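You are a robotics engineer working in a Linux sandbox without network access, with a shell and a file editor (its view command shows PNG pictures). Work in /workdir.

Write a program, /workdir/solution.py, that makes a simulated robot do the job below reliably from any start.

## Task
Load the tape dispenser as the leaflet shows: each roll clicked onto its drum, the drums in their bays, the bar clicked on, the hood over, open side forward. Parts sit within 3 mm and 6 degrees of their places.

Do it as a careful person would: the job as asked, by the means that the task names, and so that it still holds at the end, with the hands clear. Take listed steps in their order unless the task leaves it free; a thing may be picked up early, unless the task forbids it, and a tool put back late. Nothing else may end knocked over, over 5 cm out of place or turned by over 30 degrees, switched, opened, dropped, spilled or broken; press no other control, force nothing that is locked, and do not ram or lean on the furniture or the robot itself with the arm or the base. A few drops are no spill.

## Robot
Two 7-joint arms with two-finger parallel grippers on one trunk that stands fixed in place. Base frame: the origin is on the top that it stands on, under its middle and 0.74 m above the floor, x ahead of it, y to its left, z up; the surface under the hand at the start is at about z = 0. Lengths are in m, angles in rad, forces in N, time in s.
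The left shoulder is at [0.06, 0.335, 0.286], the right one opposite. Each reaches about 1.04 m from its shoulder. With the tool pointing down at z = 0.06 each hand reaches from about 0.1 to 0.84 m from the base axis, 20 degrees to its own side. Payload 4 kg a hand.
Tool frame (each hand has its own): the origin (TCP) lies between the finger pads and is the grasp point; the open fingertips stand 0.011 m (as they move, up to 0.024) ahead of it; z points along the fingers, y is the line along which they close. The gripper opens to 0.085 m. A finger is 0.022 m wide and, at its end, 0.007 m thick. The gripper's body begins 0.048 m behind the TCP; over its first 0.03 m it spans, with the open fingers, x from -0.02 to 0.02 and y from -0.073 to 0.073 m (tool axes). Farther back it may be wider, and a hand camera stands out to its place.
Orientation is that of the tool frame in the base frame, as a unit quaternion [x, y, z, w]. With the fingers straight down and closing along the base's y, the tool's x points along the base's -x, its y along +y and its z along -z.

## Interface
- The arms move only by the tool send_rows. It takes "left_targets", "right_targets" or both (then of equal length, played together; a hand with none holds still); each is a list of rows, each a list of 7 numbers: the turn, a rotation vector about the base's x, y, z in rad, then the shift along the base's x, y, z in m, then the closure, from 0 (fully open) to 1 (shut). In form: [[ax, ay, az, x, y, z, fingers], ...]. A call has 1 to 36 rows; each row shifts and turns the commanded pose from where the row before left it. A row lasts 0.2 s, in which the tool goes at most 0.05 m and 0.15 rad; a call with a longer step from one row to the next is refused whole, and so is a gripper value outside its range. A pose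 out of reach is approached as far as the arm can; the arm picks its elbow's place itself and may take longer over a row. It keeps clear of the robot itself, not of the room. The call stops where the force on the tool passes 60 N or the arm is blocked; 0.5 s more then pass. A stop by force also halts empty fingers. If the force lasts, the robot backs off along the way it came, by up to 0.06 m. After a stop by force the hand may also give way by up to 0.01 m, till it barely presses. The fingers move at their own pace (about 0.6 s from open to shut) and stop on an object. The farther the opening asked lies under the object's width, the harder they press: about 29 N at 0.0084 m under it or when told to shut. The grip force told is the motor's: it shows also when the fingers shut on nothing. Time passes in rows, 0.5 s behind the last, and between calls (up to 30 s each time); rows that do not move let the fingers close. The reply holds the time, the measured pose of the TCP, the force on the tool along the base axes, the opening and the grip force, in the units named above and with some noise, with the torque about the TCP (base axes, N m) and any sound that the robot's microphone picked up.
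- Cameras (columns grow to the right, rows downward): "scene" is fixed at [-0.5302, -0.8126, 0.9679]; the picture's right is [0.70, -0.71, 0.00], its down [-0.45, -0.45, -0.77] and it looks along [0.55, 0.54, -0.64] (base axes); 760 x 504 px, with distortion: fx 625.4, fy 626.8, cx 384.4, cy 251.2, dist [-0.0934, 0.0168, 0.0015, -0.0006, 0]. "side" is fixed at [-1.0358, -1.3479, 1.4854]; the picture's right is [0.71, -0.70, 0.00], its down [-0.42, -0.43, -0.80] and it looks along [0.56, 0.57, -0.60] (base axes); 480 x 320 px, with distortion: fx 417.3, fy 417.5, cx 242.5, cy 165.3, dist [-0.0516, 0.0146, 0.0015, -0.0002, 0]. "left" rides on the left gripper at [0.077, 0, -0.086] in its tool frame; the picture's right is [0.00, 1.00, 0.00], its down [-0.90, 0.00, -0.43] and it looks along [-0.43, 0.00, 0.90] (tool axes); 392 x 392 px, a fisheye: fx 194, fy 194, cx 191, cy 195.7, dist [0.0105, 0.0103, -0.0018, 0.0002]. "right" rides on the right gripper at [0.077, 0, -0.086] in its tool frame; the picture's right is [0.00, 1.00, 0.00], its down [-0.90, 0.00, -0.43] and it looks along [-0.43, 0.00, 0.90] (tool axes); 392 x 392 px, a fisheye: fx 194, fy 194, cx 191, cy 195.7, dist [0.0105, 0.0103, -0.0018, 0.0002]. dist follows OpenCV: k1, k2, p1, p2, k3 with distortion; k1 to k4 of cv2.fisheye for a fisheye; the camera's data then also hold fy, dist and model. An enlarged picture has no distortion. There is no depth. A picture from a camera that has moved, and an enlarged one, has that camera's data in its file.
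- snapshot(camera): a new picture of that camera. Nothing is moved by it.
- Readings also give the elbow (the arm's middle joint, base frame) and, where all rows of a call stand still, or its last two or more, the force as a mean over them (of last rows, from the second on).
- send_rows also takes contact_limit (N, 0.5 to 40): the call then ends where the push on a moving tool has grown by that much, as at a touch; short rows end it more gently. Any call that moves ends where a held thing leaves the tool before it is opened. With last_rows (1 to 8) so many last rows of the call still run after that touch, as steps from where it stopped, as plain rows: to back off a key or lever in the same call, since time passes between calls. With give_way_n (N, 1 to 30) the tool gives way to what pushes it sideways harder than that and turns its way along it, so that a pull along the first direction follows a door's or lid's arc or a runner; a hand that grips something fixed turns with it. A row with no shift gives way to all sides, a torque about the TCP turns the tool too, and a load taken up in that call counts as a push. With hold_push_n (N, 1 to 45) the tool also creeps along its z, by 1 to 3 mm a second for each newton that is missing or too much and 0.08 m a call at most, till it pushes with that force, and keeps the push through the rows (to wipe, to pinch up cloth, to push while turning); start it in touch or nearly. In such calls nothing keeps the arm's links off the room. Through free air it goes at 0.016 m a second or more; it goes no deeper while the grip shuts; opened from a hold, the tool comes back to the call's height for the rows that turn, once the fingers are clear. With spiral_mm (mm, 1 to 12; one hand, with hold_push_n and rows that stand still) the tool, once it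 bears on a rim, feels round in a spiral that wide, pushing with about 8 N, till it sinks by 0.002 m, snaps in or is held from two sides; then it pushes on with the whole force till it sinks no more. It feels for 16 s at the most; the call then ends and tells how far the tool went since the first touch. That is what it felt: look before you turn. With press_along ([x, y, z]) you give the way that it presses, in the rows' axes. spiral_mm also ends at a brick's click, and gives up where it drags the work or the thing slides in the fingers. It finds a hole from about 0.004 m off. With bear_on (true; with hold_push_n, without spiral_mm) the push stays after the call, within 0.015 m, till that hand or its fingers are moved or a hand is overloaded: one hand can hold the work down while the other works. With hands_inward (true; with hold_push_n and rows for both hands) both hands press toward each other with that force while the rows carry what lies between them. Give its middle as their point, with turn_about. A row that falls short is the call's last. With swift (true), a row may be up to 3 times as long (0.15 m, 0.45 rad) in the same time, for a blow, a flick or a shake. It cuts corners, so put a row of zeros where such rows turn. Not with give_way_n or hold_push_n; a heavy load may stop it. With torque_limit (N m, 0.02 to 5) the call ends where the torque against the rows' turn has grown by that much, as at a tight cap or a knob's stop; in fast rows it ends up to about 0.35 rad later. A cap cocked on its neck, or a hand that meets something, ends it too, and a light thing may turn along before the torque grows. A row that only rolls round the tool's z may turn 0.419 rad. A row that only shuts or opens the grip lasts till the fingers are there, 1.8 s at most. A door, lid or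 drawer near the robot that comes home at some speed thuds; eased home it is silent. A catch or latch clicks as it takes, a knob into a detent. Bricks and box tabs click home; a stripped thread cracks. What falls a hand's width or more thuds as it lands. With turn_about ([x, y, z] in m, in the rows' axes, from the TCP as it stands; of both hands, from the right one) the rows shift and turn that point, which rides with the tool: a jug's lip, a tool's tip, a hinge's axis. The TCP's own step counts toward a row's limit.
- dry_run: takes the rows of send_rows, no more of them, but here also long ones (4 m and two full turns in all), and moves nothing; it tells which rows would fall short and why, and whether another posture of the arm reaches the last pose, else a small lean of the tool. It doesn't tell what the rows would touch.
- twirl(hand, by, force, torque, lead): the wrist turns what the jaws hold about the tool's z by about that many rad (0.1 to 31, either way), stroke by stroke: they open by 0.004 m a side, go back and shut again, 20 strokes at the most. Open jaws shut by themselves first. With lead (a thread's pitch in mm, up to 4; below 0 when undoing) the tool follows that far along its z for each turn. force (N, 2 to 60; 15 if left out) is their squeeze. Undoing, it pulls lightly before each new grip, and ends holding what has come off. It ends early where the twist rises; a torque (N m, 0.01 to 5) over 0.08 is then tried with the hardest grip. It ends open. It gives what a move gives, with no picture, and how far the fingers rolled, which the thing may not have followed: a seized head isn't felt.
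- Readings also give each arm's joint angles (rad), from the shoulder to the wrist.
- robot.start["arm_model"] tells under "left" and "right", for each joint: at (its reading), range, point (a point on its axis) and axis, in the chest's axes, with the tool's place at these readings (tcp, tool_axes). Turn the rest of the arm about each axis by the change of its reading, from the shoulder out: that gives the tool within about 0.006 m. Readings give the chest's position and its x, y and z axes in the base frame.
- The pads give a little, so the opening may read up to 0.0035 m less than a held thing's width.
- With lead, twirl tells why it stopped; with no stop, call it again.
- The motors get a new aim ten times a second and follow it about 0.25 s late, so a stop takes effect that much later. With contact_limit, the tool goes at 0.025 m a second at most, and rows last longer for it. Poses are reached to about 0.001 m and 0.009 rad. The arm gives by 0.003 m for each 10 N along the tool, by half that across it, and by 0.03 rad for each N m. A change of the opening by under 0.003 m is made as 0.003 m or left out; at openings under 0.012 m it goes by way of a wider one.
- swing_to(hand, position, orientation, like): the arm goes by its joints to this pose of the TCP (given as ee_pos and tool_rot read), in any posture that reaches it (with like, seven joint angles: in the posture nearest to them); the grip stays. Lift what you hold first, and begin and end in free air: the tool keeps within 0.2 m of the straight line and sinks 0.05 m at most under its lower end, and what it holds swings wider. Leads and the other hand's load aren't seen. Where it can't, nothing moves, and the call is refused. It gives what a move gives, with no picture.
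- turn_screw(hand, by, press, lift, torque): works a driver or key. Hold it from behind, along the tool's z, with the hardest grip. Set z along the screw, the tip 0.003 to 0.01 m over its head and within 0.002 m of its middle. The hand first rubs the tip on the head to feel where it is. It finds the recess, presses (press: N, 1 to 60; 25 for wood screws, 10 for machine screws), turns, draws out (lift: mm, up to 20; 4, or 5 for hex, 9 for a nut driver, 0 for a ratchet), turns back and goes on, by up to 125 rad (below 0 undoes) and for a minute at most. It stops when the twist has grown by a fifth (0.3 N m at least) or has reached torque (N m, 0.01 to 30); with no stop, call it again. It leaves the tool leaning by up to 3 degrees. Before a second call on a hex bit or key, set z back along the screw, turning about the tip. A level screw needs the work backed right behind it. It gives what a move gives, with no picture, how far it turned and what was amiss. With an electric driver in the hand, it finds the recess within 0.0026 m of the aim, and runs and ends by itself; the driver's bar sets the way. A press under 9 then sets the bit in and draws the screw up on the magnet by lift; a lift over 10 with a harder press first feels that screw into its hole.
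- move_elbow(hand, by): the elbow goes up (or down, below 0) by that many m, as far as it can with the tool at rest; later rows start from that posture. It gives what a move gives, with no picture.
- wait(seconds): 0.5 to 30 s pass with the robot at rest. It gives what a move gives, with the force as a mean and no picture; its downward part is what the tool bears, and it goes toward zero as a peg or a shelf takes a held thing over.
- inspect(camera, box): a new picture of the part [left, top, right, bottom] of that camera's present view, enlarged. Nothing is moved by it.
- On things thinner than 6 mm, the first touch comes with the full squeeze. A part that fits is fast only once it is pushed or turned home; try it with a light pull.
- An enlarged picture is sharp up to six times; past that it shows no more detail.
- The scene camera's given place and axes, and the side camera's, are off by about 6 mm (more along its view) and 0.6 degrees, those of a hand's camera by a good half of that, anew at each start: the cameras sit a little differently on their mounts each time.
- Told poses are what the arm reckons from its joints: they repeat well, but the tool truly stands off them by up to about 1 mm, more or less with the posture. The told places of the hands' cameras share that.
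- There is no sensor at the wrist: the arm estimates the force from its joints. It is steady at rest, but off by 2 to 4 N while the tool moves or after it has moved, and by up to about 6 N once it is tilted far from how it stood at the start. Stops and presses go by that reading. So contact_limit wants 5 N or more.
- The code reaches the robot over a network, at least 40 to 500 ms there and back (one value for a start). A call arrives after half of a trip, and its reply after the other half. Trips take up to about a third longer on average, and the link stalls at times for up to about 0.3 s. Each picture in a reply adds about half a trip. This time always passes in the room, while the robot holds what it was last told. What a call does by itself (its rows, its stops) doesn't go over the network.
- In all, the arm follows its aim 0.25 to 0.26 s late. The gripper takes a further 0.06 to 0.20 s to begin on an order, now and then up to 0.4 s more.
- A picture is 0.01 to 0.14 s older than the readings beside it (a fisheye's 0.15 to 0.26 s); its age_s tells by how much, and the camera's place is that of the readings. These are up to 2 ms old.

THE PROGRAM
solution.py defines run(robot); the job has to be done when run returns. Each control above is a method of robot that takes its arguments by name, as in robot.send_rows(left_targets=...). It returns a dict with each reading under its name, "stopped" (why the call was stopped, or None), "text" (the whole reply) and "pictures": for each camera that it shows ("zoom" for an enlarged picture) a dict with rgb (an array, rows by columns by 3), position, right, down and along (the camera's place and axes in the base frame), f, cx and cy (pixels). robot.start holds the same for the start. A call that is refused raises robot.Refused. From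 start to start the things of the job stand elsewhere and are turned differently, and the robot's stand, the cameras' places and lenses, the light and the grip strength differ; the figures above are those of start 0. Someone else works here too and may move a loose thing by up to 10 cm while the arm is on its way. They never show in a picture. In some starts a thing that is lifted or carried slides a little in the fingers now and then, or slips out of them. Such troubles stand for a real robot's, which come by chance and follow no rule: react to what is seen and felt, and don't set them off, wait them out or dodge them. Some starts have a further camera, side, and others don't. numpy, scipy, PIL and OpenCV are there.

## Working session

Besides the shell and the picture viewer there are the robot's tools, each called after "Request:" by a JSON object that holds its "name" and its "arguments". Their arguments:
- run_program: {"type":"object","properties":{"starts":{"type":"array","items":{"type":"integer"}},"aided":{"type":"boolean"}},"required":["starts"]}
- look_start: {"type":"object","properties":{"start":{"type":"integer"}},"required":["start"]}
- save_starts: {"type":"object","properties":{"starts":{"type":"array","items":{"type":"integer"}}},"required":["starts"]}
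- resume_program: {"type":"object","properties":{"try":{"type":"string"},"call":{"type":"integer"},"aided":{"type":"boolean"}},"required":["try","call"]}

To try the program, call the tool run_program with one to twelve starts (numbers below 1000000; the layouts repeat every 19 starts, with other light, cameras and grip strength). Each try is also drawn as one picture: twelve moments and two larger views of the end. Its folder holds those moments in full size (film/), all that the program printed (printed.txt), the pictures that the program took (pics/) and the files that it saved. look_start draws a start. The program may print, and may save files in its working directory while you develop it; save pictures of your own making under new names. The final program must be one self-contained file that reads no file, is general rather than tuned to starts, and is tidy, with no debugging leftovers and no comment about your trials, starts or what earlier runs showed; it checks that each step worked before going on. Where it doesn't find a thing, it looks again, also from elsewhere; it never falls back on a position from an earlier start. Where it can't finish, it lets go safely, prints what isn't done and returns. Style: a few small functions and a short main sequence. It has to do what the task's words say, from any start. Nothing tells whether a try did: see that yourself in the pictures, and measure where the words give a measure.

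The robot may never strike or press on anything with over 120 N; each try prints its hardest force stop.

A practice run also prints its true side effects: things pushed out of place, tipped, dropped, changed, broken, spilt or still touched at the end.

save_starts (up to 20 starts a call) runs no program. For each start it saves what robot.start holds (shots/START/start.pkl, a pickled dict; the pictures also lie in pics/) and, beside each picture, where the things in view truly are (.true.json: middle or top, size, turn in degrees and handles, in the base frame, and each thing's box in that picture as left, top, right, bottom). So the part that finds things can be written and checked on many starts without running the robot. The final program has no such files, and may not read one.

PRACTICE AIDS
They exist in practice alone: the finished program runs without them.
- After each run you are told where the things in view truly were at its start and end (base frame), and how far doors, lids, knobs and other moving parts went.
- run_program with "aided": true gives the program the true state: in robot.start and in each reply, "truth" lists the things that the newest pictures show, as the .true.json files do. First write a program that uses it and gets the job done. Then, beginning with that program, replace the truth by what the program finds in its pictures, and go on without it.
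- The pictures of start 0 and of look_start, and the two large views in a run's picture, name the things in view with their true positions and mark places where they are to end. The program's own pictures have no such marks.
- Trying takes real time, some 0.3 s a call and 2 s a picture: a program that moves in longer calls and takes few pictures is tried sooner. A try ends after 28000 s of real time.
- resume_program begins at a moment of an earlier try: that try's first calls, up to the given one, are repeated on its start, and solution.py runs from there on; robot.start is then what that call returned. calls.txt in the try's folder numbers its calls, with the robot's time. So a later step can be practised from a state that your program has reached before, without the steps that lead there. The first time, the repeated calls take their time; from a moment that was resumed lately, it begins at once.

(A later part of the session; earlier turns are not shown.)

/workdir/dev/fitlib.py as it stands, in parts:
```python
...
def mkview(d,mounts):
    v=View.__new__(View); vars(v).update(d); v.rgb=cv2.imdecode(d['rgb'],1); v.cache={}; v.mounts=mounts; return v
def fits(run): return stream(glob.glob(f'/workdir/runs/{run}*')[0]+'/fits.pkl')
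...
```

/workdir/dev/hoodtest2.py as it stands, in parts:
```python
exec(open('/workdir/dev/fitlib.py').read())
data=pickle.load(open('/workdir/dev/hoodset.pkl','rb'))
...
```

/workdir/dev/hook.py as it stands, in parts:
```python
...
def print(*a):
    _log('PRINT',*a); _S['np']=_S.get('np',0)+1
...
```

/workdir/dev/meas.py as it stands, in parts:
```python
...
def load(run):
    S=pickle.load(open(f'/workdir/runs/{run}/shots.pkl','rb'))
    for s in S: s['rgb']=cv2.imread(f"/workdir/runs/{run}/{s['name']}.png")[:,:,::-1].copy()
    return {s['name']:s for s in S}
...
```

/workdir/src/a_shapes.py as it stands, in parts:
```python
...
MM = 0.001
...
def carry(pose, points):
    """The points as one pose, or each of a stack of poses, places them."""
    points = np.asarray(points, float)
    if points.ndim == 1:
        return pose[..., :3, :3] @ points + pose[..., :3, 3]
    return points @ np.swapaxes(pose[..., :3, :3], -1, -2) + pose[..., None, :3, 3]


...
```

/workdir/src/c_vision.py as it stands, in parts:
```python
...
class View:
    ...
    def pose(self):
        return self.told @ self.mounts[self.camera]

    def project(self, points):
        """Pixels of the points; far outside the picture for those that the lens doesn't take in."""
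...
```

```bash
cd /workdir; cat src/c_vision.py src/d_search.py; cat dev/hook.py
```

```text
# ---------------------------------------------------------------- pictures

def camera_pose(picture):
    axes = np.column_stack([picture["right"], picture["down"], picture["along"]])
    return frame(picture["position"], Rotation.from_matrix(axes).as_rotvec())


class View:
    """A picture with its camera, and the balls of the robot that may be in the way."""

    def __init__(self, picture, camera, mounts, body):
        self.rgb, self.camera, self.mounts = picture["rgb"], camera, mounts
        self.told = camera_pose(picture)
        self.focal = np.array([picture["f"], picture.get("fy", picture["f"])])
        self.middle = np.array([picture["cx"], picture["cy"]])
        self.model, self.lens = picture.get("model"), picture.get("dist")
        self.size = np.array(self.rgb.shape[1::-1])
        self.body = body[np.linalg.norm(body[:, :3] - picture["position"], axis=1) > body[:, 3] + 0.02]
        self.cache = {}

    @property
    def pose(self):
        return self.told @ self.mounts[self.camera]

    def project(self, points):
        """Pixels of the points; far outside the picture for those that the lens doesn't take in."""
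        pose = self.pose
        local = (points - pose[:3, 3]) @ pose[:3, :3]
        flat = local[..., :2] / np.maximum(local[..., 2:], 1e-6)
        square = np.sum(flat * flat, -1, keepdims=True).clip(1e-12, 9)
        if self.model == "fisheye":
            angle = np.arctan(np.sqrt(square))
            flat = flat * angle * np.polyval([*self.lens[::-1], 1], angle * angle) / np.sqrt(square)
        elif self.model:
            k1, k2, p1, p2, k3 = self.lens
            skew = np.array([p2, p1])
            flat = flat * (np.polyval([k3, k2, k1, 1], square) + 2 * flat @ skew[:, None]) + square * skew
        return np.where(square < 3.5, flat * self.focal + self.middle, -1e4)

    def shows(self, points, margin=3):
        """Which points are in the picture and not behind the robot."""
        pixels = self.project(points)
        shown = np.all((pixels > margin) & (pixels < self.size - 1 - margin), 1)
        eye = self.pose[:3, 3]
        rays, centres = points[shown] - eye, self.body[:, :3] - eye
        along = unit(rays) @ centres.T
        gap = self.body[:, 3] ** 2 - np.sum(centres * centres, 1) + along ** 2
        front = along - np.sqrt(gap.clip(0)) < np.linalg.norm(rays, axis=1, keepdims=True)
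        shown[shown] = ~np.any((gap > 0) & (along > 0) & front, 1)
        return shown

    def edge_field(self, blur):
        """The structure tensor of the picture, with the level of its grain."""
        if blur not in self.cache:
            self.cache[blur] = edge_tensor(self.rgb.astype(np.float32), blur)
        return self.cache[blur]

    def edge_pull(self, width):
        """The directions of the picture's edges, smeared over so many pixels."""
        tensor, grain = self.edge_field(1.2)
        return cv2.GaussianBlur(tensor[..., 1:] / (tensor[..., :1] + 8 * grain), (0, 0), max(0.8, width))

    def scale(self, point):
        """Pixels for each metre at a point."""
        return self.focal[0] / np.linalg.norm(point - self.pose[:3, 3])


def edge_tensor(image, blur):
    """For each pixel the edge's energy and its direction, as cosine and sine of twice the angle."""
    image = cv2.GaussianBlur(image, (0, 0), blur)
    across, down = cv2.Sobel(image, -1, 1, 0), cv2.Sobel(image, -1, 0, 1)
    xx, yy, xy = (cv2.transform(product, np.ones((1, 3), np.float32))
                  for product in (across * across, down * down, across * down))
    return np.dstack([xx + yy, xx - yy, 2 * xy]), float(np.median((xx + yy)[::3, ::3])) + 1e-6


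def sample(image, pixels):
    pixels = pixels.astype(np.float32)
    return cv2.remap(image, pixels[..., 0], pixels[..., 1], cv2.INTER_LINEAR)


def doubled(normals):
    return np.stack([normals[..., 0] ** 2 - normals[..., 1] ** 2, 2 * normals[..., 0] * normals[..., 1]], -1)


# ---------------------------------------------------------------- fitting a model to close views

class Outline:
    """The edges of a model in one view, and how they move there with the model's parameters."""

    def __init__(self, view, edges, place, values):
        self.view = view
        points = place(values, edges[:, 0])
        self.pixels = view.project(points)
        along = unit(view.project(place(values, edges[:, 0] + 0.1 * MM * edges[:, 1])) - self.pixels)
        self.normals = along[:, ::-1] * (1, -1)
        self.rates = np.stack([(view.project(place(values + nudge, edges[:, 0])) - self.pixels) / 1e-5
                               for nudge in 1e-5 * np.eye(len(values))], -1).clip(-1e5, 1e5)
        self.scale = view.scale(points.mean(0))

    def support(self, steps, slack):
        """How well the picture's edges bear out each of many steps of the parameters."""
        field = self.view.edge_pull(slack * self.scale)
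        some = slice(None, None, 1 + len(self.pixels) // 250)
        pixels = self.pixels[some] + np.moveaxis(self.rates[some] @ steps.T, -1, 0)
        return np.sum(sample(field, pixels) * doubled(self.normals[some]), (1, 2)) * some.step

    def match(self, reach):
        """Offset (m) of the nearest like edge across each sample, and the trust in it."""
        tensor, grain = self.view.edge_field(1.0)
        span = max(2.0, round(reach * self.scale))
        offsets = np.arange(-span, span + 0.1, 0.5)
        line = sample(tensor, self.pixels[:, None] + offsets[:, None] * self.normals[:, None])
        response = np.sum(line[..., 1:] * doubled(self.normals)[:, None], -1)
        before, here, after = response[:, :-2], response[:, 1:-1], response[:, 2:]
        trust = (here / (line[:, 1:-1, 0] + 6 * grain) * (here >= before) * (here > after)).clip(0)
        merit = trust * np.exp(-0.7 * (offsets[1:-1] / span) ** 2) * here.clip(1e-9) ** 0.15
        best = np.arange(len(merit)), merit.argmax(1)
        vertex = (before - after)[best] / (before - 2 * here + after)[best].clip(None, -1e-9)
        return (offsets[1:-1][best[1]] + 0.25 * vertex.clip(-1, 1)) / self.scale, trust[best]


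def fit(views, edges_in, place, spread):
    """The parameters that lay a model's edges on those of the pictures, and the share that fits.

    place(values, points) puts model points into the room; spread tells how far each value
    may be from zero. A random search that narrows is followed by robust least squares.
    """
    def outlines(values):
        return [Outline(view, edges, place, values) for view, edges in shown if len(edges) > 5]

    values, cover = np.zeros(len(spread)), np.diag(spread ** 2)
    shown = [(view, edges_in(values, view)) for view in views]
    for slack in (2.0, 1.5, 1.1, 0.8, 0.6, 0.4):
        if not (lines := outlines(values)):
            return values, 0.0
        steps = np.vstack([0 * values, RANDOM.multivariate_normal(0 * values, cover, 1200)])
        merit = sum(line.support(steps, slack * MM) for line in lines)
        merit *= np.exp(-0.02 * np.mean(((values + steps) / spread) ** 2, 1))
        best = steps[np.argsort(-merit)[:24]]
        cover = 1.5 * np.cov(best.T) + 0.08 * cover
        values = values + best[0]
    shown = [(view, edges_in(values, view)) for view in views]
    for reach in (2.0, 1.5, 1.0, 1.0, 0.8):
        if not (lines := outlines(values)):
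            return values, 0.0
        rates = np.vstack([np.einsum("ni,nij->nj", k.normals, k.rates) / k.scale for k in lines])
        offset, trust = np.hstack([line.match(reach * MM) for line in lines])
        pixel = np.hstack([np.full(len(k.pixels), max(1 / k.scale, 0.3 * MM)) for k in lines])
        step = 0 * values
        for _ in range(5):
            weight = trust ** 2 / (pixel ** 2 * reach + (offset - rates @ step) ** 2) / 8
            step = np.linalg.solve(rates.T @ (rates * weight[:, None]) + np.diag(spread ** -2.0),
                                   rates.T @ (weight * offset) - values / spread ** 2)
        values = values + step
    return values, float(np.mean((trust > 0.4) & (np.abs(offset - rates @ step) < 0.25 * MM + 0.7 * pixel)))


# ---------------------------------------------------------------- searching the table

CELL = 4 * MM
TABLE_AREA = np.array([[-0.3, -1.1], [1.25, 1.1]])
# Red over green, green over blue and brightness, as logarithms against the table: mean, then spread.
COLOURS = {"teal": ((-0.22, -0.03, -0.45), (0.09, 0.07, 0.45)), "wood": ((0.19, 0.29, 0), (0.07, 0.09, 0.3)),
           "yellow": ((0.2, 0.85, -0.15), (0.12, 0.3, 0.4)), "red": ((0.75, 0.13, -0.4), (0.3, 0.16, 0.45)),
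           "blue": ((-0.2, -0.38, -0.3), (0.2, 0.14, 0.4)), "cream": ((0, 0.03, 0.36), (0.06, 0.06, 0.18)),
           "steel": ((-0.02, -0.02, 0.4), (0.06, 0.06, 0.3)), "black": ((0, 0, -1.0), (0.08, 0.08, 0.4))}


def table_tint(view):
    """The picture as logarithms against the colour of the table."""
    spots = np.array(lattice(np.arange(0, 0.7, 0.015), np.arange(-0.6, 0.6, 0.015), 0))
    spots = spots[view.shows(spots)]
    image = np.log(view.rgb.astype(np.float32) + 8)
    seen = sample(image, view.project(spots)[None])[0] if len(spots) > 60 else image[::4, ::4].reshape(-1, 3)
    greys = seen[np.ptp(seen, axis=1) <= np.median(np.ptp(seen, axis=1)) + 0.05]
    return image - np.median(greys, 0)


def likeness(tint, colour):
    mean, spread = map(np.array, COLOURS[colour])
    mix = np.array([[1, -1, 0], [0, 1, -1], [1 / 3] * 3])
    off = cv2.transform(tint, np.c_[mix, -mean] / spread[:, None])
    return cv2.exp(cv2.transform(off * off, np.full((1, 3), -0.5)))


def unclaimed(view, points):
    """An image that is 0 where these points lie, and 1 elsewhere."""
    pixels = view.project(points).round().astype(int)
    columns, rows = pixels[np.all((pixels >= 0) & (pixels < view.size), 1)].T
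    image = np.ones(view.size[::-1], np.float32)
    image[rows, columns] = 0
    return cv2.erode(image, np.ones((5, 5)))


class TopView:
    """Maps of edges and colours at any height over the table, merged from several views.

    Parts of the pictures that show known things, given by points on them, are left out.
    """

    def __init__(self, views, area, known):
        self.views, self.corner = views, area[0]
        self.tints = [table_tint(view) for view in views]
        self.masks = [unclaimed(view, known) for view in views]
        self.coarse = np.ceil((area[1] - area[0]) / (4 * CELL)).astype(int)
        self.layers = {}

    def layer(self, level):
        if level not in self.layers:
            xs, ys = (self.corner[k] + (4 * np.arange(self.coarse[k]) + 1.5) * CELL for k in (0, 1))
            points = np.array(lattice(xs, ys, level * CELL))
            total, weights = 0, 0.05
            for view, tint, mask in zip(self.views, self.tints, self.masks):
                rays = view.pose[:3, 3] - points
                blur = np.linalg.norm(rays, axis=1) / view.focal[0] / unit(rays)[:, 2].clip(0.05) ** 0.5
                weight = view.shows(points) / (1 + (blur / CELL) ** 4) * (1 if view.camera in SIDES else 0.25)
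                pixels = self.refined(view.project(points))
                weight = self.refined(cv2.erode(weight.reshape(self.coarse), None)) * sample(mask, pixels)
                total = total + weight[..., None] * self.features(sample(tint, pixels))
                weights = weights + weight
            self.layers[level] = np.ascontiguousarray(np.moveaxis(total / weights[..., None], -1, 0))
        return self.layers[level]

    def refined(self, coarse):
        return cv2.resize(coarse.reshape(*self.coarse, -1).astype(np.float32), None, fx=4, fy=4)

    @staticmethod
    def features(image):
        tensor, _ = edge_tensor(image, 0.6)
        edges = cv2.GaussianBlur(tensor[..., 1:] / (tensor[..., :1] + 0.08), (0, 0), 0.7)
        return cv2.merge([edges] + [likeness(image, colour) for colour in COLOURS])

    def gathered(self, points, channel, weights):
        """For every place on the table, the weighted sum of a map at these offsets from it."""
        total = np.zeros(4 * self.coarse, np.float32)
        for (i, j, level), weight in zip(np.round(points / CELL).astype(int), weights):
            rows, columns = (np.s_[max(0, -k):max(0, n - max(0, k))] for k, n in zip((i, j), total.shape))
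            source = self.layer(level)[channel][max(0, i):, max(0, j):]
            target = total[rows, columns]
            target += np.float32(weight) * source[:target.shape[0], :target.shape[1]]
        return total

    def scores(self, shape, pose):
        edges = shape.visible(carry(inverse(pose), 5 * Z + 0.01 * X))
        edges = edges[np.abs(edges[:, 1] @ pose[2, :3]) < 0.5]
        edges = edges[np.linspace(0, len(edges) - 1, 70).astype(int)]
        places, normals = carry(pose, edges[:, 0]), unit(edges[:, 1] @ pose[:2, :3].T) * (1, -1)
        outline = sum(self.gathered(places, k, doubled(normals)[:, k] / len(edges)) for k in (0, 1))
        tones = [self.gathered(carry(pose, points), 2 + list(COLOURS).index(colour), [1 / len(points)] * len(points))
                 for colour, points in shape.paint.items()]
        return outline.clip(0) * np.prod(tones, 0) ** (1 / len(tones))

    def candidates(self, shape, rests, count=6):
        """The likeliest poses of a shape, with their scores."""
        step = min(0.3, 1.6 * CELL / np.linalg.norm(shape.skin[:, :2], axis=1).max())
        poses = [spin(yaw) @ rest for rest, turn in rests
                 for yaw in np.linspace(0, turn, int(turn / step) + 1, endpoint=False)]
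        poses = [frame(-carry(pose, shape.skin.mean(0)) * (1, 1, 0)) @ pose for pose in poses]
        best, which = np.zeros(4 * self.coarse, np.float32), np.zeros(4 * self.coarse, int)
        for k, pose in enumerate(poses):
            score = self.scores(shape, pose)
            which[score > best] = k
            best = np.maximum(best, score)
        peaks = np.argwhere((best == cv2.dilate(best, np.ones((15, 15)))) & (best > 0.004))
        peaks = sorted(map(tuple, peaks), key=lambda peak: -best[peak])[:count]
        return [(float(best[p]), frame([*self.corner + np.array(p) * CELL, 0]) @ poses[which[p]]) for p in peaks]


def resemblance(shape, view, tint, poses, slack):
    """For each of many poses, how well a shape's edges and colours suit a view, given some slack."""
    width = slack * view.scale(carry(poses, shape.skin.mean(0)).mean(0))
    edges = shape.creases[RANDOM.choice(len(shape.creases), 90)]
    pixels = view.project(carry(poses, edges[:, 0]))
    along = unit(view.project(carry(poses, edges[:, 0] + MM * edges[:, 1])) - pixels)
    outline = -np.sum(sample(view.edge_pull(width), pixels) * doubled(along), -1).mean(1)
    tones = [sample(cv2.GaussianBlur(likeness(tint, colour), (0, 0), width), view.project(carry(poses, points))).mean(1)
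             for colour, points in shape.paint.items()]
    return np.log(outline.clip(0) + 0.05) + np.mean(np.log(np.array(tones) + 0.05), 0)


def rummage(shape, views, poses):
    """Lets many rough poses of a shape creep to what the views show, and gives the few best."""
    tints, middle = [table_tint(view) for view in views], frame(shape.skin.mean(0))
    size = np.linalg.norm(shape.skin - middle[:3, 3], axis=1).max()
    for kept, slack in ((600, 5), (300, 5), (200, 4), (120, 3.5), (80, 3), (50, 2.5), (30, 2), (16, 1.5), (8, 1)):
        steps = RANDOM.normal(size=(2, len(poses), max(1, 3000 // len(poses)), 3)) * slack * MM
        steps[:, :, 0] = 0
        tried = poses[:, None] @ middle @ frame(steps[0], 1.5 * steps[1] / size) @ inverse(middle)
        merit = sum(resemblance(shape, view, tint, tried.reshape(-1, 4, 4), slack * MM)
                    for view, tint in zip(views, tints)).reshape(len(poses), -1)
        best = np.argsort(-merit.max(1))[:kept]
        poses = tried[best, merit.argmax(1)[best]]
    return poses



# ======== development hook ========
import time as _t, pickle as _pk, traceback as _tb, os as _os
_L=open('log.txt','w'); _S=dict(n=0,truth={},bench=None)
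np.set_printoptions(suppress=True,linewidth=200,precision=2)
def _log(*a):
    b=_S['bench']; _L.write(f"{b.state['clock'] if b else 0:7.1f} "+' '.join(str(x) for x in a)+'\n'); _L.flush()
_print=print; _R=np.random.default_rng(); _DROP=None
#DROP
def print(*a):
    _log('PRINT',*a); _S['np']=_S.get('np',0)+1
    if _S['np']<=(0 if _DROP else 4): _print(f"{_S['bench'].state['clock']:.0f}",*a)
    if _S['np']>(24 if _DROP else 14): raise RuntimeError('too many troubles')
_call=Bench.call
def _c(self,name,**k):
    _S['bench']=self
    with open('state.pkl','ab') as f:
        if not _S.get('dumped'):
            _S['dumped']=1; st=dict(self.robot.start); st['pictures']={c:{**p,'rgb':p['rgb'].shape} for c,p in st['pictures'].items()}; _pk.dump(st,f)
        _pk.dump(dict(clock=self.state['clock'],things={n:(t.pose,t.sure) for n,t in self.things.items()},mounts=dict(self.mounts),floor=self.floor,
            hands=[(h.asked,h.load and h.load.name,h.grip,h.width) for h in self.hands]),f)
    try: r=_call(self,name,**k)
    except Refusal as e: _log('REFUSED',name,k.get('hand'),np.round(k.get('like',[]),2),str(e)[:100]); raise
    for t in r.get('truth') or []:
        o=_S['truth'].get(t['name']); _S['truth'][t['name']]=t
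        if o and 'centre' in t and any(w in t['name'] for w in('board','dispenser','leaflet','carton')) and np.linalg.norm(np.subtract(t['centre'],o['centre']))>.0018: _log('  MOVED',t['name'],(np.subtract(t['centre'],o['centre']))*1000)
    for h in self.hands:
        if h.load and not h.other.load and _S.get('drop',{}).get(h.load.name) is not None and name!='inspect':
            _S['drop'][h.load.name]-=1
            if _S['drop'][h.load.name]<0:
                _S['drop'][h.load.name]=None; _log('DROP',h.load.name,h.load.centre,f'{np.degrees(np.arccos(h.load.pose[2,2])):.0f}deg')
                self.state.update(self.robot.send_rows(**{h.side+'_targets':[[0]*6+[1-min(OPEN,h.opening+.014)/OPEN]]*3+[[0]*6+[1-h.asked/OPEN]]*4}))
    ex=[l for l in r['text'].split('\n') if l and not l.startswith(('clock','left_','right_','chest','left joints allow','right joints allow','left joints','right joints','stopped in','heard'))] if name in('send_rows','swing_to') else []
    if r.get('stopped') or r.get('heard') or ex: _log('   !',name,(r.get('stopped') or '')[:90],r.get('heard') or '',' | '.join(ex)[:200])
    return r
Bench.call=_c
_TN={'12 mm roll':'narrow','24 mm roll':'medium','36 mm roll':'wide'}
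def _truth(thing):
    key=_TN.get(thing.name,thing.name.replace('loaded ',''))
    for n,t in _S['truth'].items():
        if key in n: return t
_mp=match_pose
def match_pose(bench,thing,views,guess,spread,pivot=None,shape=None):
    t0=_t.process_time(); pose,share=_mp(bench,thing,views,guess,spread,pivot,shape); _S['n']+=1; t=_truth(thing); e=''
    if t: e=f"err {(carry(pose,thing.middle)-t['centre'])*1000} tilt {np.degrees(np.arccos(np.clip(pose[2,2],-1,1))):.1f}/{t['tilt']} yaw {np.degrees(np.arctan2(pose[1,0],pose[0,0])):.1f}/{t['yaw']}"
    _log(f"  fit#{_S['n']} {thing.name}{'*' if shape else ''} {views[-1].camera[0]}{len(views)} share {share:.2f} d {(carry(pose,thing.middle)-carry(guess,thing.middle))*1000} {np.degrees(apart(pose,guess)[1]):.1f}deg",e,f'{_t.process_time()-t0:.1f}s')
    v=views[-1]; sh=shape or thing.shape; ed=sh.visible(carry(inverse(pose),v.pose[:3,3])); p=carry(pose,ed[:,0]); p=p[v.shows(p)]; p=p[bench.unhidden(thing,p,v.pose[:3,3])]
    im=cv2.resize(v.rgb[:,:,::-1],None,fx=1.5,fy=1.5,interpolation=cv2.INTER_CUBIC)
    for u in v.project(p): cv2.circle(im,tuple(np.round(((u+.5)*1.5-.5)*16).astype(int)),11,(0,255,0),-1,cv2.LINE_AA,4)
    cv2.imwrite(f"f{_S['n']:03}.jpg",im)
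    with open('fits.pkl','ab') as f:
        _pk.dump(dict(n=_S['n'],name=thing.name,guess=guess,spread=spread,pivot=pivot,pose=pose,share=share,rival=shape is not None,truth=t,things={k:x.pose for k,x in bench.things.items()},mounts=dict(bench.mounts),
          views=[{k:(cv2.imencode('.png',x)[1] if k=='rgb' else x) for k,x in vars(w).items() if k not in('cache','mounts')} for w in views]),f)
    return pose,share
def _wrap(name,show=lambda *a,**k:'',after=lambda r,*a,**k:''):
    f=globals()[name]
    def g(*a,**k):
        if name!='follow': _log(name,show(*a,**k))
        t0=_t.process_time(); r=f(*a,**k); x=after(r,*a,**k)
        if x: _log(' ->',name,x)
        return r
    globals()[name]=g
def _tilt(p): return f'{np.degrees(np.arccos(np.clip(-p[2,2],-1,1))):.0f}deg'
_wrap('locate_load',lambda b,h:f'{h.opening*1000:.1f} {h.squeeze}')
_wrap('travel',lambda h,g,**k:f"{h.side} {g} {h.chain.forward(g)[0][0,:3,3]} {_tilt(h.chain.forward(g)[0][0])}",lambda r,h,g,**k:f'dq {h.joints-g}' if np.abs(h.joints-g).max()>0.25 else '')
_wrap('follow',lambda h,g:h.side,lambda r,*a:'' if r else 'NO WAY'); _wrap('pick',lambda b,t,g:t.name); _wrap('hand_over',lambda b,h,g:h.side); _wrap('find',lambda b,t:t.name)
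_wrap('put',lambda b,h,g,*a:f'{h.load.name} {h.side}'); _wrap('set_down',lambda b,h,*a:h.side)
_wrap('press',lambda b,d,*a:d.name,lambda r,*a:f'click {r}'); _wrap('calibrate',lambda b,h:h.side,lambda r,b,h:f"{b.mounts[h.side][:3,3]*1000} {turn_between(np.eye(4),b.mounts[h.side])/DEG}")
_wrap('sink',lambda h,t,s:f'off {(h.pose-t)[:3,3]*1000} {turn_between(t,h.pose)/DEG}',lambda r,h,t,s:f"{r} off {(h.pose-t)[:3,3]*1000} {turn_between(t,h.pose)/DEG} F {h.reading('ft_force')}")
_wrap('study',lambda b,t,*a:f'{t.name} {t.centre}',lambda r,*a:str(r)); _wrap('examine',lambda b,t:f'{t.name} {t.centre}'); _wrap('judge',lambda *a:'',lambda r,*a:f'{r[1]:.2f} {r[2]:.2f}')
_off=offsets
def offsets(t,g):
    r=_off(t,g); _log(f'  offsets {t.name} {r[0]*1000:.1f} {r[1]*1000:.1f} {r[2]/DEG:.1f}'); return r
_th=Hand.take_hold
def _t2(self,t,g):
    _log('  hold off',carry(inverse(t.pose@g.tool),self.pose[:3,3])*1000,self.joints)
    _th(self,t,g)
    if _DROP and t.name not in _S.setdefault('drop',{}) and _R.uniform()<_DROP(t): _S['drop'][t.name]=int(_R.integers(2,8))
Hand.take_hold=_t2
_so=Hand.set_opening
def _s2(self,o):
    a=(self.opening,self.squeeze); _so(self,o)
    if self.squeeze>0.5 or a[1]>0.5: _log(f'  width {self.side} {a[0]*1000:.1f}/{a[1]} -> {self.opening*1000:.1f}/{self.squeeze}')
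Hand.set_opening=_s2
_cand=TopView.candidates
def _c2(self,*a,**k):
    t0=_t.process_time(); r=_cand(self,*a,**k); _log('  cands',[(round(s,3),*p[:2,3].round(2).tolist()) for s,p in r[:4]],f'{_t.process_time()-t0:.1f}s'); return r
TopView.candidates=_c2
_run=run
def run(robot):
    for t in robot.start.get('truth') or []: _S['truth'][t['name']]=t
    try: _run(robot)
    except Exception as e: _log(_tb.format_exc()); _print('EXC',repr(e))
    _print('troubles',_S.get('np',0))
    _log('END cpu',_t.process_time())
```

```bash
cd /workdir; ls runs | tail -20; ls runs/025_start13 | head; ls runs/025_start13/pics | wc -l; grep -n "bar" runs/025_start13/log.txt | grep fit | cut -c1-190 | head -60
```

```text
019_start0
020_start0
021_start0
022_start1
022_start2
022_start3
022_start4
022_start5
022_start6
023_start10
023_start11
023_start12
023_start7
023_start8
023_start9
024_start8
025_start13
025_start14
025_start16
025_start17
calls.txt
f001.jpg
f002.jpg
f003.jpg
f004.jpg
f005.jpg
f006.jpg
f007.jpg
f008.jpg
f009.jpg
368
71:  132.3   fit#30 bar r1 share 0.71 d [-2.32  2.15 -1.27] 1.3deg err [-0.95 -0.61 -1.27] tilt 0.0/0 yaw 121.4/121.0 0.1s
75:  140.2   fit#31 bar r2 share 0.74 d [-2.5   1.13 -5.74] 1.4deg err [-1.14 -1.64 -5.74] tilt 0.1/0 yaw 121.4/121.0 0.1s
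511:  927.6   fit#174 bar r1 share 0.91 d [1.02 2.4  1.44] 2.4deg err [-0.11  0.76 -4.3 ] tilt 2.3/0 yaw 121.5/121.0 0.1s
520:  927.6   fit#175 bar r1 share 0.87 d [-0.29  0.61 -1.04] 1.1deg err [-0.4   1.37 -5.34] tilt 3.3/0 yaw 121.5/121.0 0.1s
529:  927.6   fit#176 bar r1 share 0.87 d [-0.14  0.35 -1.07] 0.4deg err [-0.54  1.72 -6.41] tilt 3.6/0 yaw 121.6/121.0 0.1s
538:  927.6   fit#177 bar r1 share 0.90 d [ 0.29 -0.74  2.55] 1.1deg err [-0.25  0.97 -3.86] tilt 2.6/0 yaw 121.5/121.0 0.1s
545:  943.4   fit#178 bar r1 share 0.98 d [ 0.85 -0.29  0.88] 0.4deg err [ 0.6   0.69 -2.98] tilt 3.0/0 yaw 121.4/121.0 0.1s
546:  945.3   fit#179 bar r1 share 0.95 d [ 0.64 -1.78  1.92] 0.3deg err [ 1.24 -1.09 -1.06] tilt 2.9/0 yaw 121.4/121.0 0.0s
563: 1007.4   fit#180 bar r3 share 0.59 d [3.82 0.91 3.61] 1.3deg err [1.67 1.49 1.61] tilt 1.2/90 yaw 127.5/127.0 0.1s
564: 1007.4   fit#181 bar r3 share 0.60 d [3.24 2.54 2.37] 7.6deg err [1.74 1.5  1.64] tilt 0.5/90 yaw -52.5/127.0 0.1s
565: 1007.4   fit#182 bar r3 share 0.60 d [3.72 0.99 3.08] 6.7deg err [1.71 1.51 1.64] tilt 0.7/90 yaw -52.5/127.0 0.1s
566: 1007.4   fit#183 bar r3 share 0.60 d [2.87 2.17 2.35] 5.8deg err [1.71 1.5  1.64] tilt 0.7/90 yaw -52.5/127.0 0.1s
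567: 1007.4   fit#184 bar r3 share 0.60 d [1.53 3.66 3.05] 7.5deg err [1.79 1.43 1.63] tilt 0.6/90 yaw 127.5/127.0 0.1s
568: 1007.4   fit#185 bar r3 share 0.60 d [2.   3.13 2.99] 13.1deg err [1.78 1.51 1.66] tilt 0.3/90 yaw 127.5/127.0 0.1s
569: 1007.4   fit#186 bar r3 share 0.60 d [1.63 3.81 3.01] 7.8deg err [1.77 1.46 1.64] tilt 0.6/90 yaw 127.5/127.0 0.1s
570: 1007.4   fit#187 bar r3 share 0.59 d [2.72 2.69 2.59] 6.9deg err [1.74 1.49 1.63] tilt 0.6/90 yaw 127.5/127.0 0.1s
571: 1007.4   fit#188 bar r3 share 0.59 d [3.18 1.48 2.01] 3.9deg err [1.69 1.5  1.63] tilt 0.9/90 yaw -52.5/127.0 0.1s
574: 1007.4   fit#189 bar r3 share 0.59 d [-0.11  0.05 -0.01] 0.6deg err [1.68 1.48 1.62] tilt 1.1/90 yaw 127.5/127.0 0.1s
581: 1016.5   fit#190 bar r1 share 0.65 d [ 0.97 -1.46 -0.36] 0.7deg err [2.65 0.03 1.26] tilt 1.9/90 yaw 127.4/127.0 0.1s
582: 1016.5   fit#191 bar r1 share 0.66 d [ 0.14 -0.3   0.76] 2.4deg err [1.82 1.19 2.38] tilt 3.4/90 yaw 127.5/127.0 0.1s
583: 1016.5   fit#192 bar r1 share 0.67 d [ 1.29 -1.87  0.08] 9.3deg err [ 2.97 -0.39  1.7 ] tilt 9.8/90 yaw 127.8/127.0 0.0s
584: 1018.6   fit#193 bar r1 share 0.43 d [-3.27 -2.27 -0.17] 0.2deg err [-0.62 -2.25  1.09] tilt 1.8/90 yaw 127.4/127.0 0.0s
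585: 1018.6   fit#194 bar r1 share 0.50 d [-2.3  -2.74 -4.88] 6.6deg err [ 0.35 -2.72 -3.62] tilt 6.2/90 yaw 127.2/127.0 0.0s
586: 1018.6   fit#195 bar r1 share 0.57 d [-5.7  -1.48 -3.93] 37.9deg err [-3.05 -1.46 -2.67] tilt 39.7/90 yaw 127.4/127.0 0.0s
597: 1027.8   fit#196 bar r1 share 0.62 d [ 3.36 -0.31  1.04] 21.8deg err [ 1.32 -0.76 -1.63] tilt 18.0/90 yaw 126.9/127.0 0.0s
601: 1036.4   fit#197 bar r2 share 0.50 d [ 1.39 -2.83  2.22] 3.6deg err [-0.66 -3.29 -0.45] tilt 36.2/90 yaw 127.1/127.0 0.1s
610: 1036.4   fit#198 bar r1 share 0.64 d [ 6.18  4.57 -6.35] 2.8deg err [ 5.52  1.28 -6.8 ] tilt 33.9/90 yaw 126.3/127.0 0.1s
614: 1044.1   fit#199 bar r2 share 0.51 d [-1.61  1.01 -0.67] 0.1deg err [-2.27 -2.27 -1.11] tilt 36.0/90 yaw 127.2/127.0 0.1s
623: 1044.1   fit#200 bar r1 share 0.59 d [-2.17 -0.17 -1.52] 10.8deg err [-4.45 -2.44 -2.64] tilt 46.4/90 yaw 126.9/127.0 0.0s
627: 1051.6   fit#201 bar r2 share 0.48 d [-0.86  1.11 -0.34] 0.6deg err [-3.13 -1.16 -1.45] tilt 35.8/90 yaw 127.5/127.0 0.1s
631: 1059.6   fit#202 bar r3 share 0.49 d [-0.06 -2.77 -0.85] 9.2deg err [-2.34 -5.04 -1.97] tilt 45.2/90 yaw 127.1/127.0 0.1s
635: 1064.8   fit#203 bar l4 share 0.42 d [ 0.38 -3.14 -0.93] 8.6deg err [-1.89 -5.42 -2.05] tilt 44.7/90 yaw 127.2/127.0 0.2s
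639: 1068.5   fit#204 bar r5 share 0.43 d [-1.95 -0.66 -0.45] 12.2deg err [-4.22 -2.93 -1.57] tilt 48.2/90 yaw 127.2/127.0 0.2s
652: 1122.6   fit#205 bar r3 share 0.71 d [ 3.44 -0.85  3.46] 0.8deg err [1.51 1.13 1.46] tilt 0.7/90 yaw 127.1/127.0 0.1s
653: 1122.6   fit#206 bar r3 share 0.57 d [ 2.79 -5.19  0.24] 3.7deg err [-4.27 -3.02 -2.66] tilt 48.8/90 yaw -52.9/127.0 0.2s
654: 1122.6   fit#207 bar r3 share 0.59 d [1.54 9.56 6.83] 14.3deg err [2.42 1.88 3.67] tilt 59.5/90 yaw -52.9/127.0 0.1s
655: 1122.6   fit#208 bar r3 share 0.54 d [-0.49 -1.01  0.81] 4.9deg err [-0.31 -0.11 -2.87] tilt 20.4/90 yaw -52.9/127.0 0.1s
656: 1122.6   fit#209 bar r3 share 0.74 d [ -1.89 -11.38   1.82] 14.2deg err [-1.22 -0.83  0.11] tilt 80.6/90 yaw -53.0/127.0 0.2s
657: 1122.6   fit#210 bar r3 share 0.54 d [-0.98 -1.34  0.71] 2.0deg err [-0.29 -0.1  -2.88] tilt 20.6/90 yaw 127.1/127.0 0.1s
658: 1122.6   fit#211 bar r3 share 0.55 d [ 0.13 -0.03  0.17] 9.1deg err [-0.32 -0.13 -2.87] tilt 20.1/90 yaw -52.9/127.0 0.1s
659: 1122.6   fit#212 bar r3 share 0.71 d [ 2.07 -0.62  4.71] 12.6deg err [1.58 1.2  1.49] tilt 1.5/90 yaw 127.1/127.0 0.1s
660: 1122.6   fit#213 bar r3 share 0.71 d [2.   0.6  4.46] 8.3deg err [1.55 1.18 1.48] tilt 1.3/90 yaw 127.1/127.0 0.2s
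663: 1122.6   fit#214 bar r3 share 0.75 d [-0.02  0.04 -0.53] 1.6deg err [-1.23 -0.79 -0.43] tilt 82.1/90 yaw -52.9/127.0 0.2s
669: 1131.9   fit#215 bar r1 share 0.95 d [-0.82  1.74 -1.51] 3.0deg err [-2.05  0.95 -1.93] tilt 85.1/90 yaw -52.9/127.0 0.1s
670: 1134.0   fit#216 bar r1 share 0.96 d [ 0.54 -0.04  0.47] 0.7deg err [-1.51  0.92 -1.47] tilt 85.0/90 yaw -52.9/127.0 0.1s
677: 1148.7   fit#217 bar r1 share 0.86 d [ 1.27  1.01 -2.04] 3.0deg err [-0.43  2.04 -1.75] tilt 134.4/135 yaw -22.9/157.0 0.0s
678: 1153.8   fit#218 bar l1 share 0.91 d [-0.32 -2.94  2.24] 0.5deg err [-1.61 -0.37  0.76] tilt 134.6/135 yaw -22.8/157.0 0.0s
679: 1155.4   fit#219 bar l1 share 0.83 d [-0.   -3.25  2.26] 0.1deg err [-1.19 -0.68  0.79] tilt 134.4/135 yaw -23.0/157.0 0.0s
686: 1172.3   fit#220 bar l1 share 0.76 d [-1.37  1.74 -1.1 ] 1.0deg err [ 1.12 -0.79 -0.17] tilt 178.2/179 yaw -173.0/7.0 0.0s
692: 1180.8   fit#223 bar l1 share 0.92 d [-0.12  0.24 -0.39] 0.4deg err [ 0.54  0.47 -0.27] tilt 179.2/179 yaw -172.3/8.0 0.0s
698: 1187.4   fit#226 bar l1 share 0.96 d [-0.65 -0.15 -1.64] 1.0deg err [ 0.03  0.26 -0.69] tilt 178.5/180 yaw -172.4/8.0 0.1s
713: 1208.6   fit#229 bar r2 share 0.89 d [-0.59 -0.38  0.51] 1.5deg err [-0.55 -0.12 -0.19] tilt 179.4/180 yaw -172.5/8.0 0.1s
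730: 1224.3   fit#232 bar r2 share 0.90 d [ 0.05  0.62 -0.93] 0.2deg err [-1.5   0.51 -1.12] tilt 179.5/180 yaw -172.4/8.0 0.1s
746: 1239.8   fit#235 bar r2 share 0.94 d [-0.42  0.97 -1.53] 0.4deg err [-1.92  1.47 -2.65] tilt 179.4/180 yaw -172.7/8.0 0.1s
```

```bash
cd /workdir; cat dev/fitlib.py; cat mont.py; cat dev/ev.sh; cat dev/res.py; cat dev/ed.py
```

```text
import pickle,glob,sys,numpy as np,cv2
exec(''.join(open(f).read() for f in sorted(glob.glob('/workdir/src/*.py'))))
np.set_printoptions(suppress=True,linewidth=200,precision=2)
def stream(p):
    if not __import__("os").path.exists(p): return []
    out=[]
    with open(p,'rb') as f:
        while True:
            try: out.append(pickle.load(f))
            except EOFError: return out
def mkview(d,mounts):
    v=View.__new__(View); vars(v).update(d); v.rgb=cv2.imdecode(d['rgb'],1); v.cache={}; v.mounts=mounts; return v
def fits(run): return stream(glob.glob(f'/workdir/runs/{run}*')[0]+'/fits.pkl')
def stretch(rgb,s=1.5):
    im=cv2.resize(rgb[:,:,::-1],None,fx=s,fy=s,interpolation=cv2.INTER_CUBIC).astype(np.float32)
    g=cv2.GaussianBlur(im,(0,0),40); return (128+2.5*(im-g)).clip(0,255).astype(np.uint8)
import sys,cv2,numpy as np
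def mont(files,out,cols=2,scale=1.0,label=True):
    ims=[cv2.imread(f) if isinstance(f,str) else f for f in files]
    ims=[cv2.resize(i,None,fx=scale,fy=scale,interpolation=cv2.INTER_CUBIC if scale>1 else cv2.INTER_AREA) for i in ims]
    h=max(i.shape[0] for i in ims); w=max(i.shape[1] for i in ims)
    rows=(len(ims)+cols-1)//cols
    M=np.zeros((h*rows,w*cols,3),np.uint8)
    for k,i in enumerate(ims):
        i=i.copy()
        if label and isinstance(files[k],str): cv2.putText(i,files[k].split('/')[-1][:-4],(3,14),0,0.5,(0,255,255),1)
        M[k//cols*h:k//cols*h+i.shape[0],k%cols*w:k%cols*w+i.shape[1]]=i
    cv2.imwrite(out,M)
if __name__=='__main__':
    mont(sys.argv[4:],sys.argv[1],int(sys.argv[2]),float(sys.argv[3]))
#!/bin/bash
# ev.sh RUN: events of each start
for d in /workdir/runs/$1*; do echo "== ${d##*/}"; grep -E 'DROP|PRINT|MOVED|Traceback|Error|END|examine|-> study' $d/log.txt | awk -v t0=${2:-0} '$1>=t0' | sed 's/; trying again//; s/ -> study//; s/PRINT //; s/  */ /g' | awk '{ if ($2=="True"||$2=="False") {if (last!="") printf " %s", substr($2,1,1)} else {printf "\n%s", substr($0,1,90); last=$2} }'; echo; done
"""res.py RUN CLOCK BODYFILE: builds solution.py that goes on from the first call of RUN ending at or after CLOCK"""
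import sys,pickle,base64,glob,os,numpy as np
run,clock,body=sys.argv[1],float(sys.argv[2]),sys.argv[3]
d=glob.glob(f'/workdir/runs/{run}*')[0]
def stream(p):
    out=[]
    with open(p,'rb') as f:
        while True:
            try: out.append(pickle.load(f))
            except EOFError: return out
calls=[l.split() for l in open(d+'/calls.txt')]
n,t=next((int(c[0]),float(c[1])) for c in calls if float(c[1])>=clock-0.051)
if os.path.exists(d+'/state.pkl'):
    S=stream(d+'/state.pkl'); start=S[0]; st=next((s for s in S[1:] if s['clock']>=t-0.12),S[-1])
    later=[s for s in S[1:] if s['clock']<t-0.12]
    if later: st['hands']=[(a[0],*b[1:]) for a,b in zip(later[-1]['hands'],st['hands'])]
else:
    start=pickle.load(open('/workdir/shots/0/start.pkl','rb')); start['pictures']={c:{**p,'rgb':p['rgb'].shape} for c,p in start['pictures'].items()}
    F=stream(d+'/fits.pkl')[57]
    st=dict(things={k:(p,p is not None) for k,p in F['things'].items()},mounts=F['mounts'],floor=0.125,hands=[(0.03,None,None,0),(0.0303,None,None,0)])
src=''.join(open(f).read() for f in sorted(glob.glob('/workdir/src/*.py')))+open('/workdir/dev/hook.py').read()
src+=f"""
import base64
_start,_st=_pk.loads(base64.b64decode({base64.b64encode(pickle.dumps((start,st)))!r}))
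{open(body).read()}
def _run(robot):
    now=dict(robot.start)
    for p in _start['pictures'].values(): p['rgb']=np.zeros(p['rgb'],np.uint8)
    robot.start=_start; b=Bench(robot); b.state.update(now); b.floor=_st['floor']; b.mounts.update(_st['mounts']); _S['bench']=b
    for n,(p,s) in _st['things'].items(): b.things[n].pose,b.things[n].sure=p,s
    for h,(a,l,g,w) in zip(b.hands,_st['hands']): h.asked,h.load,h.grip,h.width=a,l and b.things[l],g,w
    body(b)
"""
open('/workdir/solution.py','w').write(src); print(os.path.basename(d),'call',n,'at',t)
def sub(path,old,new,count=1):
    path='/workdir/'+path; s=open(path).read(); assert old in s,(path,old); open(path,'w').write(s.replace(old,new,count))
def between(path,a,b,new):
    path='/workdir/'+path; s=open(path).read(); i=s.index(a); j=s.index(b,i+1) if b else len(s); open(path,'w').write(s[:i]+new+s[j:])
A,B,C,D,E,F,G,H='src/a_shapes.py src/b_arm.py src/c_vision.py src/d_search.py src/e_things.py src/f_hand.py src/g_look.py src/h_job.py'.split(); K='dev/hook.py'
```

```bash
cd /workdir; cat > /tmp/barpics.py <<'E'
exec(open('/workdir/dev/fitlib.py').read())
ims=[]
for run,ns in (('025_start13',(178,179,223,226,229,232,215,216)),):
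    F={f['n']:f for f in fits(run)}
    for n in ns:
        v=mkview(F[n]['views'][-1],F[n]['mounts']); im=cv2.resize(v.rgb[:,:,::-1],(480,480),interpolation=cv2.INTER_CUBIC)
        cv2.putText(im,f"{n} tilt {F[n]['truth']['tilt']}",(3,14),0,.5,(0,255,255),1); ims.append(im)
cv2.imwrite('/workdir/view/t.png',np.vstack([np.hstack(ims[:4]),np.hstack(ims[4:])]))
E
python3 /tmp/barpics.py; python3 - <<'E'
import json
for t in json.load(open('/workdir/shots/0/pics/000_scene.true.json')) if __import__('os').path.exists('/workdir/shots/0/pics/000_scene.true.json') else []:
    print(t)
E
ls shots/0 shots/0/*; ls view
```

```text
time_s
things
shots/0/start.pkl

shots/0:
pics
start.pkl

shots/0/pics:
000_left.json
000_left.png
000_left.true.json
000_right.json
000_right.png
000_right.true.json
000_scene.json
000_scene.png
000_scene.true.json
000_side.json
000_side.png
000_side.true.json
a.png
a0.png
a1.png
a2.png
a3.png
a4.png
a5.png
b.png
lay.png
m.png
s0.png
s15.png
s7.png
scenes0.png
scenes1.png
scenes2.png
scenes3.png
t.png
```

View /workdir/view/t.png

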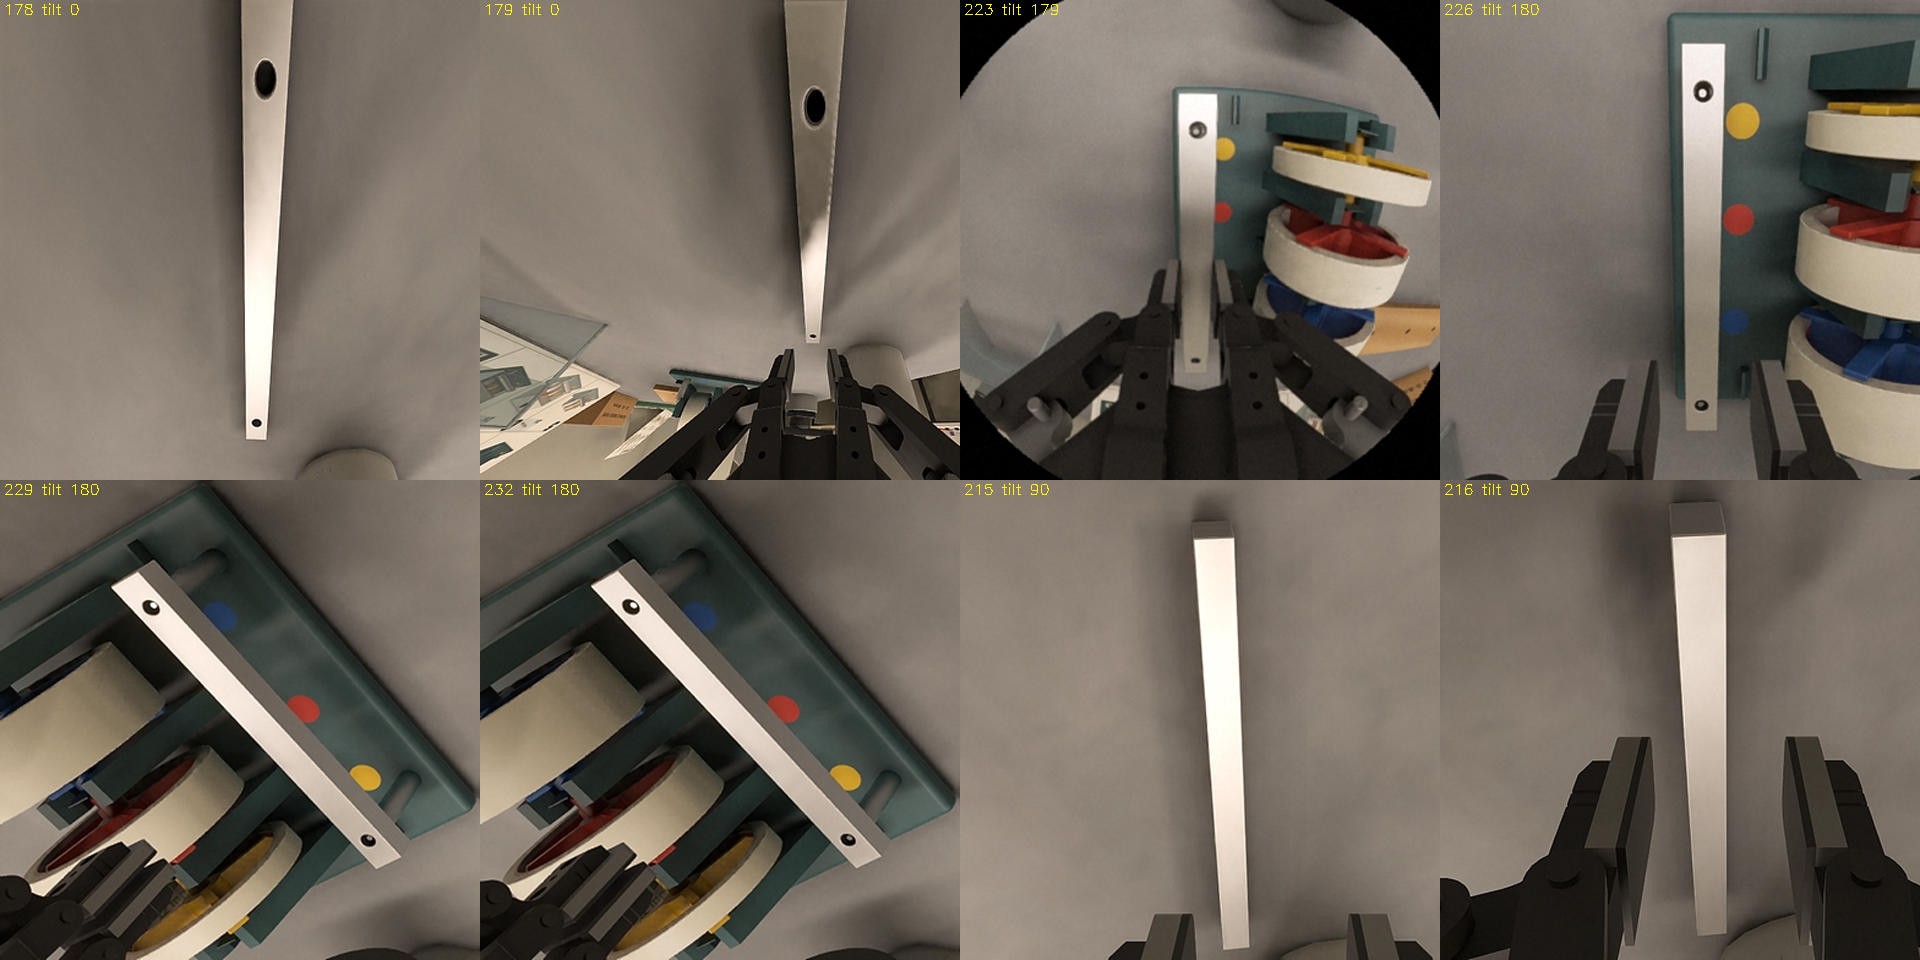

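```bash
cd /workdir; cat > /tmp/barpics.py <<'E'
exec(open('/workdir/dev/fitlib.py').read())
rows=[]
for run,ns in (('025_start13',(178,179,223,226,229,232,235)),('025_start17',(227,231)),('023_start10',(115,116,117,120,122))):
    F={f['n']:f for f in fits(run)}
    for n in ns:
        f=F[n]
        if f['name']!='bar': continue
        v=mkview(f['views'][-1],f['mounts']); pose=f['pose']
        up=np.sign(pose[2,2]); ims=[]
        for x in (-72,72):
            g=np.array([(x+a,b,6*up) for b in np.linspace(-9,9,120) for a in np.linspace(-9,9,120)])*MM
            px=v.project(carry(pose,g)).reshape(120,120,2)
            im=cv2.remap(v.rgb[:,:,::-1].copy(),px[...,0].astype('f4'),px[...,1].astype('f4'),cv2.INTER_CUBIC)
            cv2.putText(im,f"{n} {f['truth']['tilt']}",(3,14),0,.4,(0,255,255),1); ims.append(im)
        rows.append(np.vstack(ims))
cv2.imwrite('/workdir/view/t.png',np.hstack(rows))
E
python3 /tmp/barpics.py
```

```text
(no output)
```

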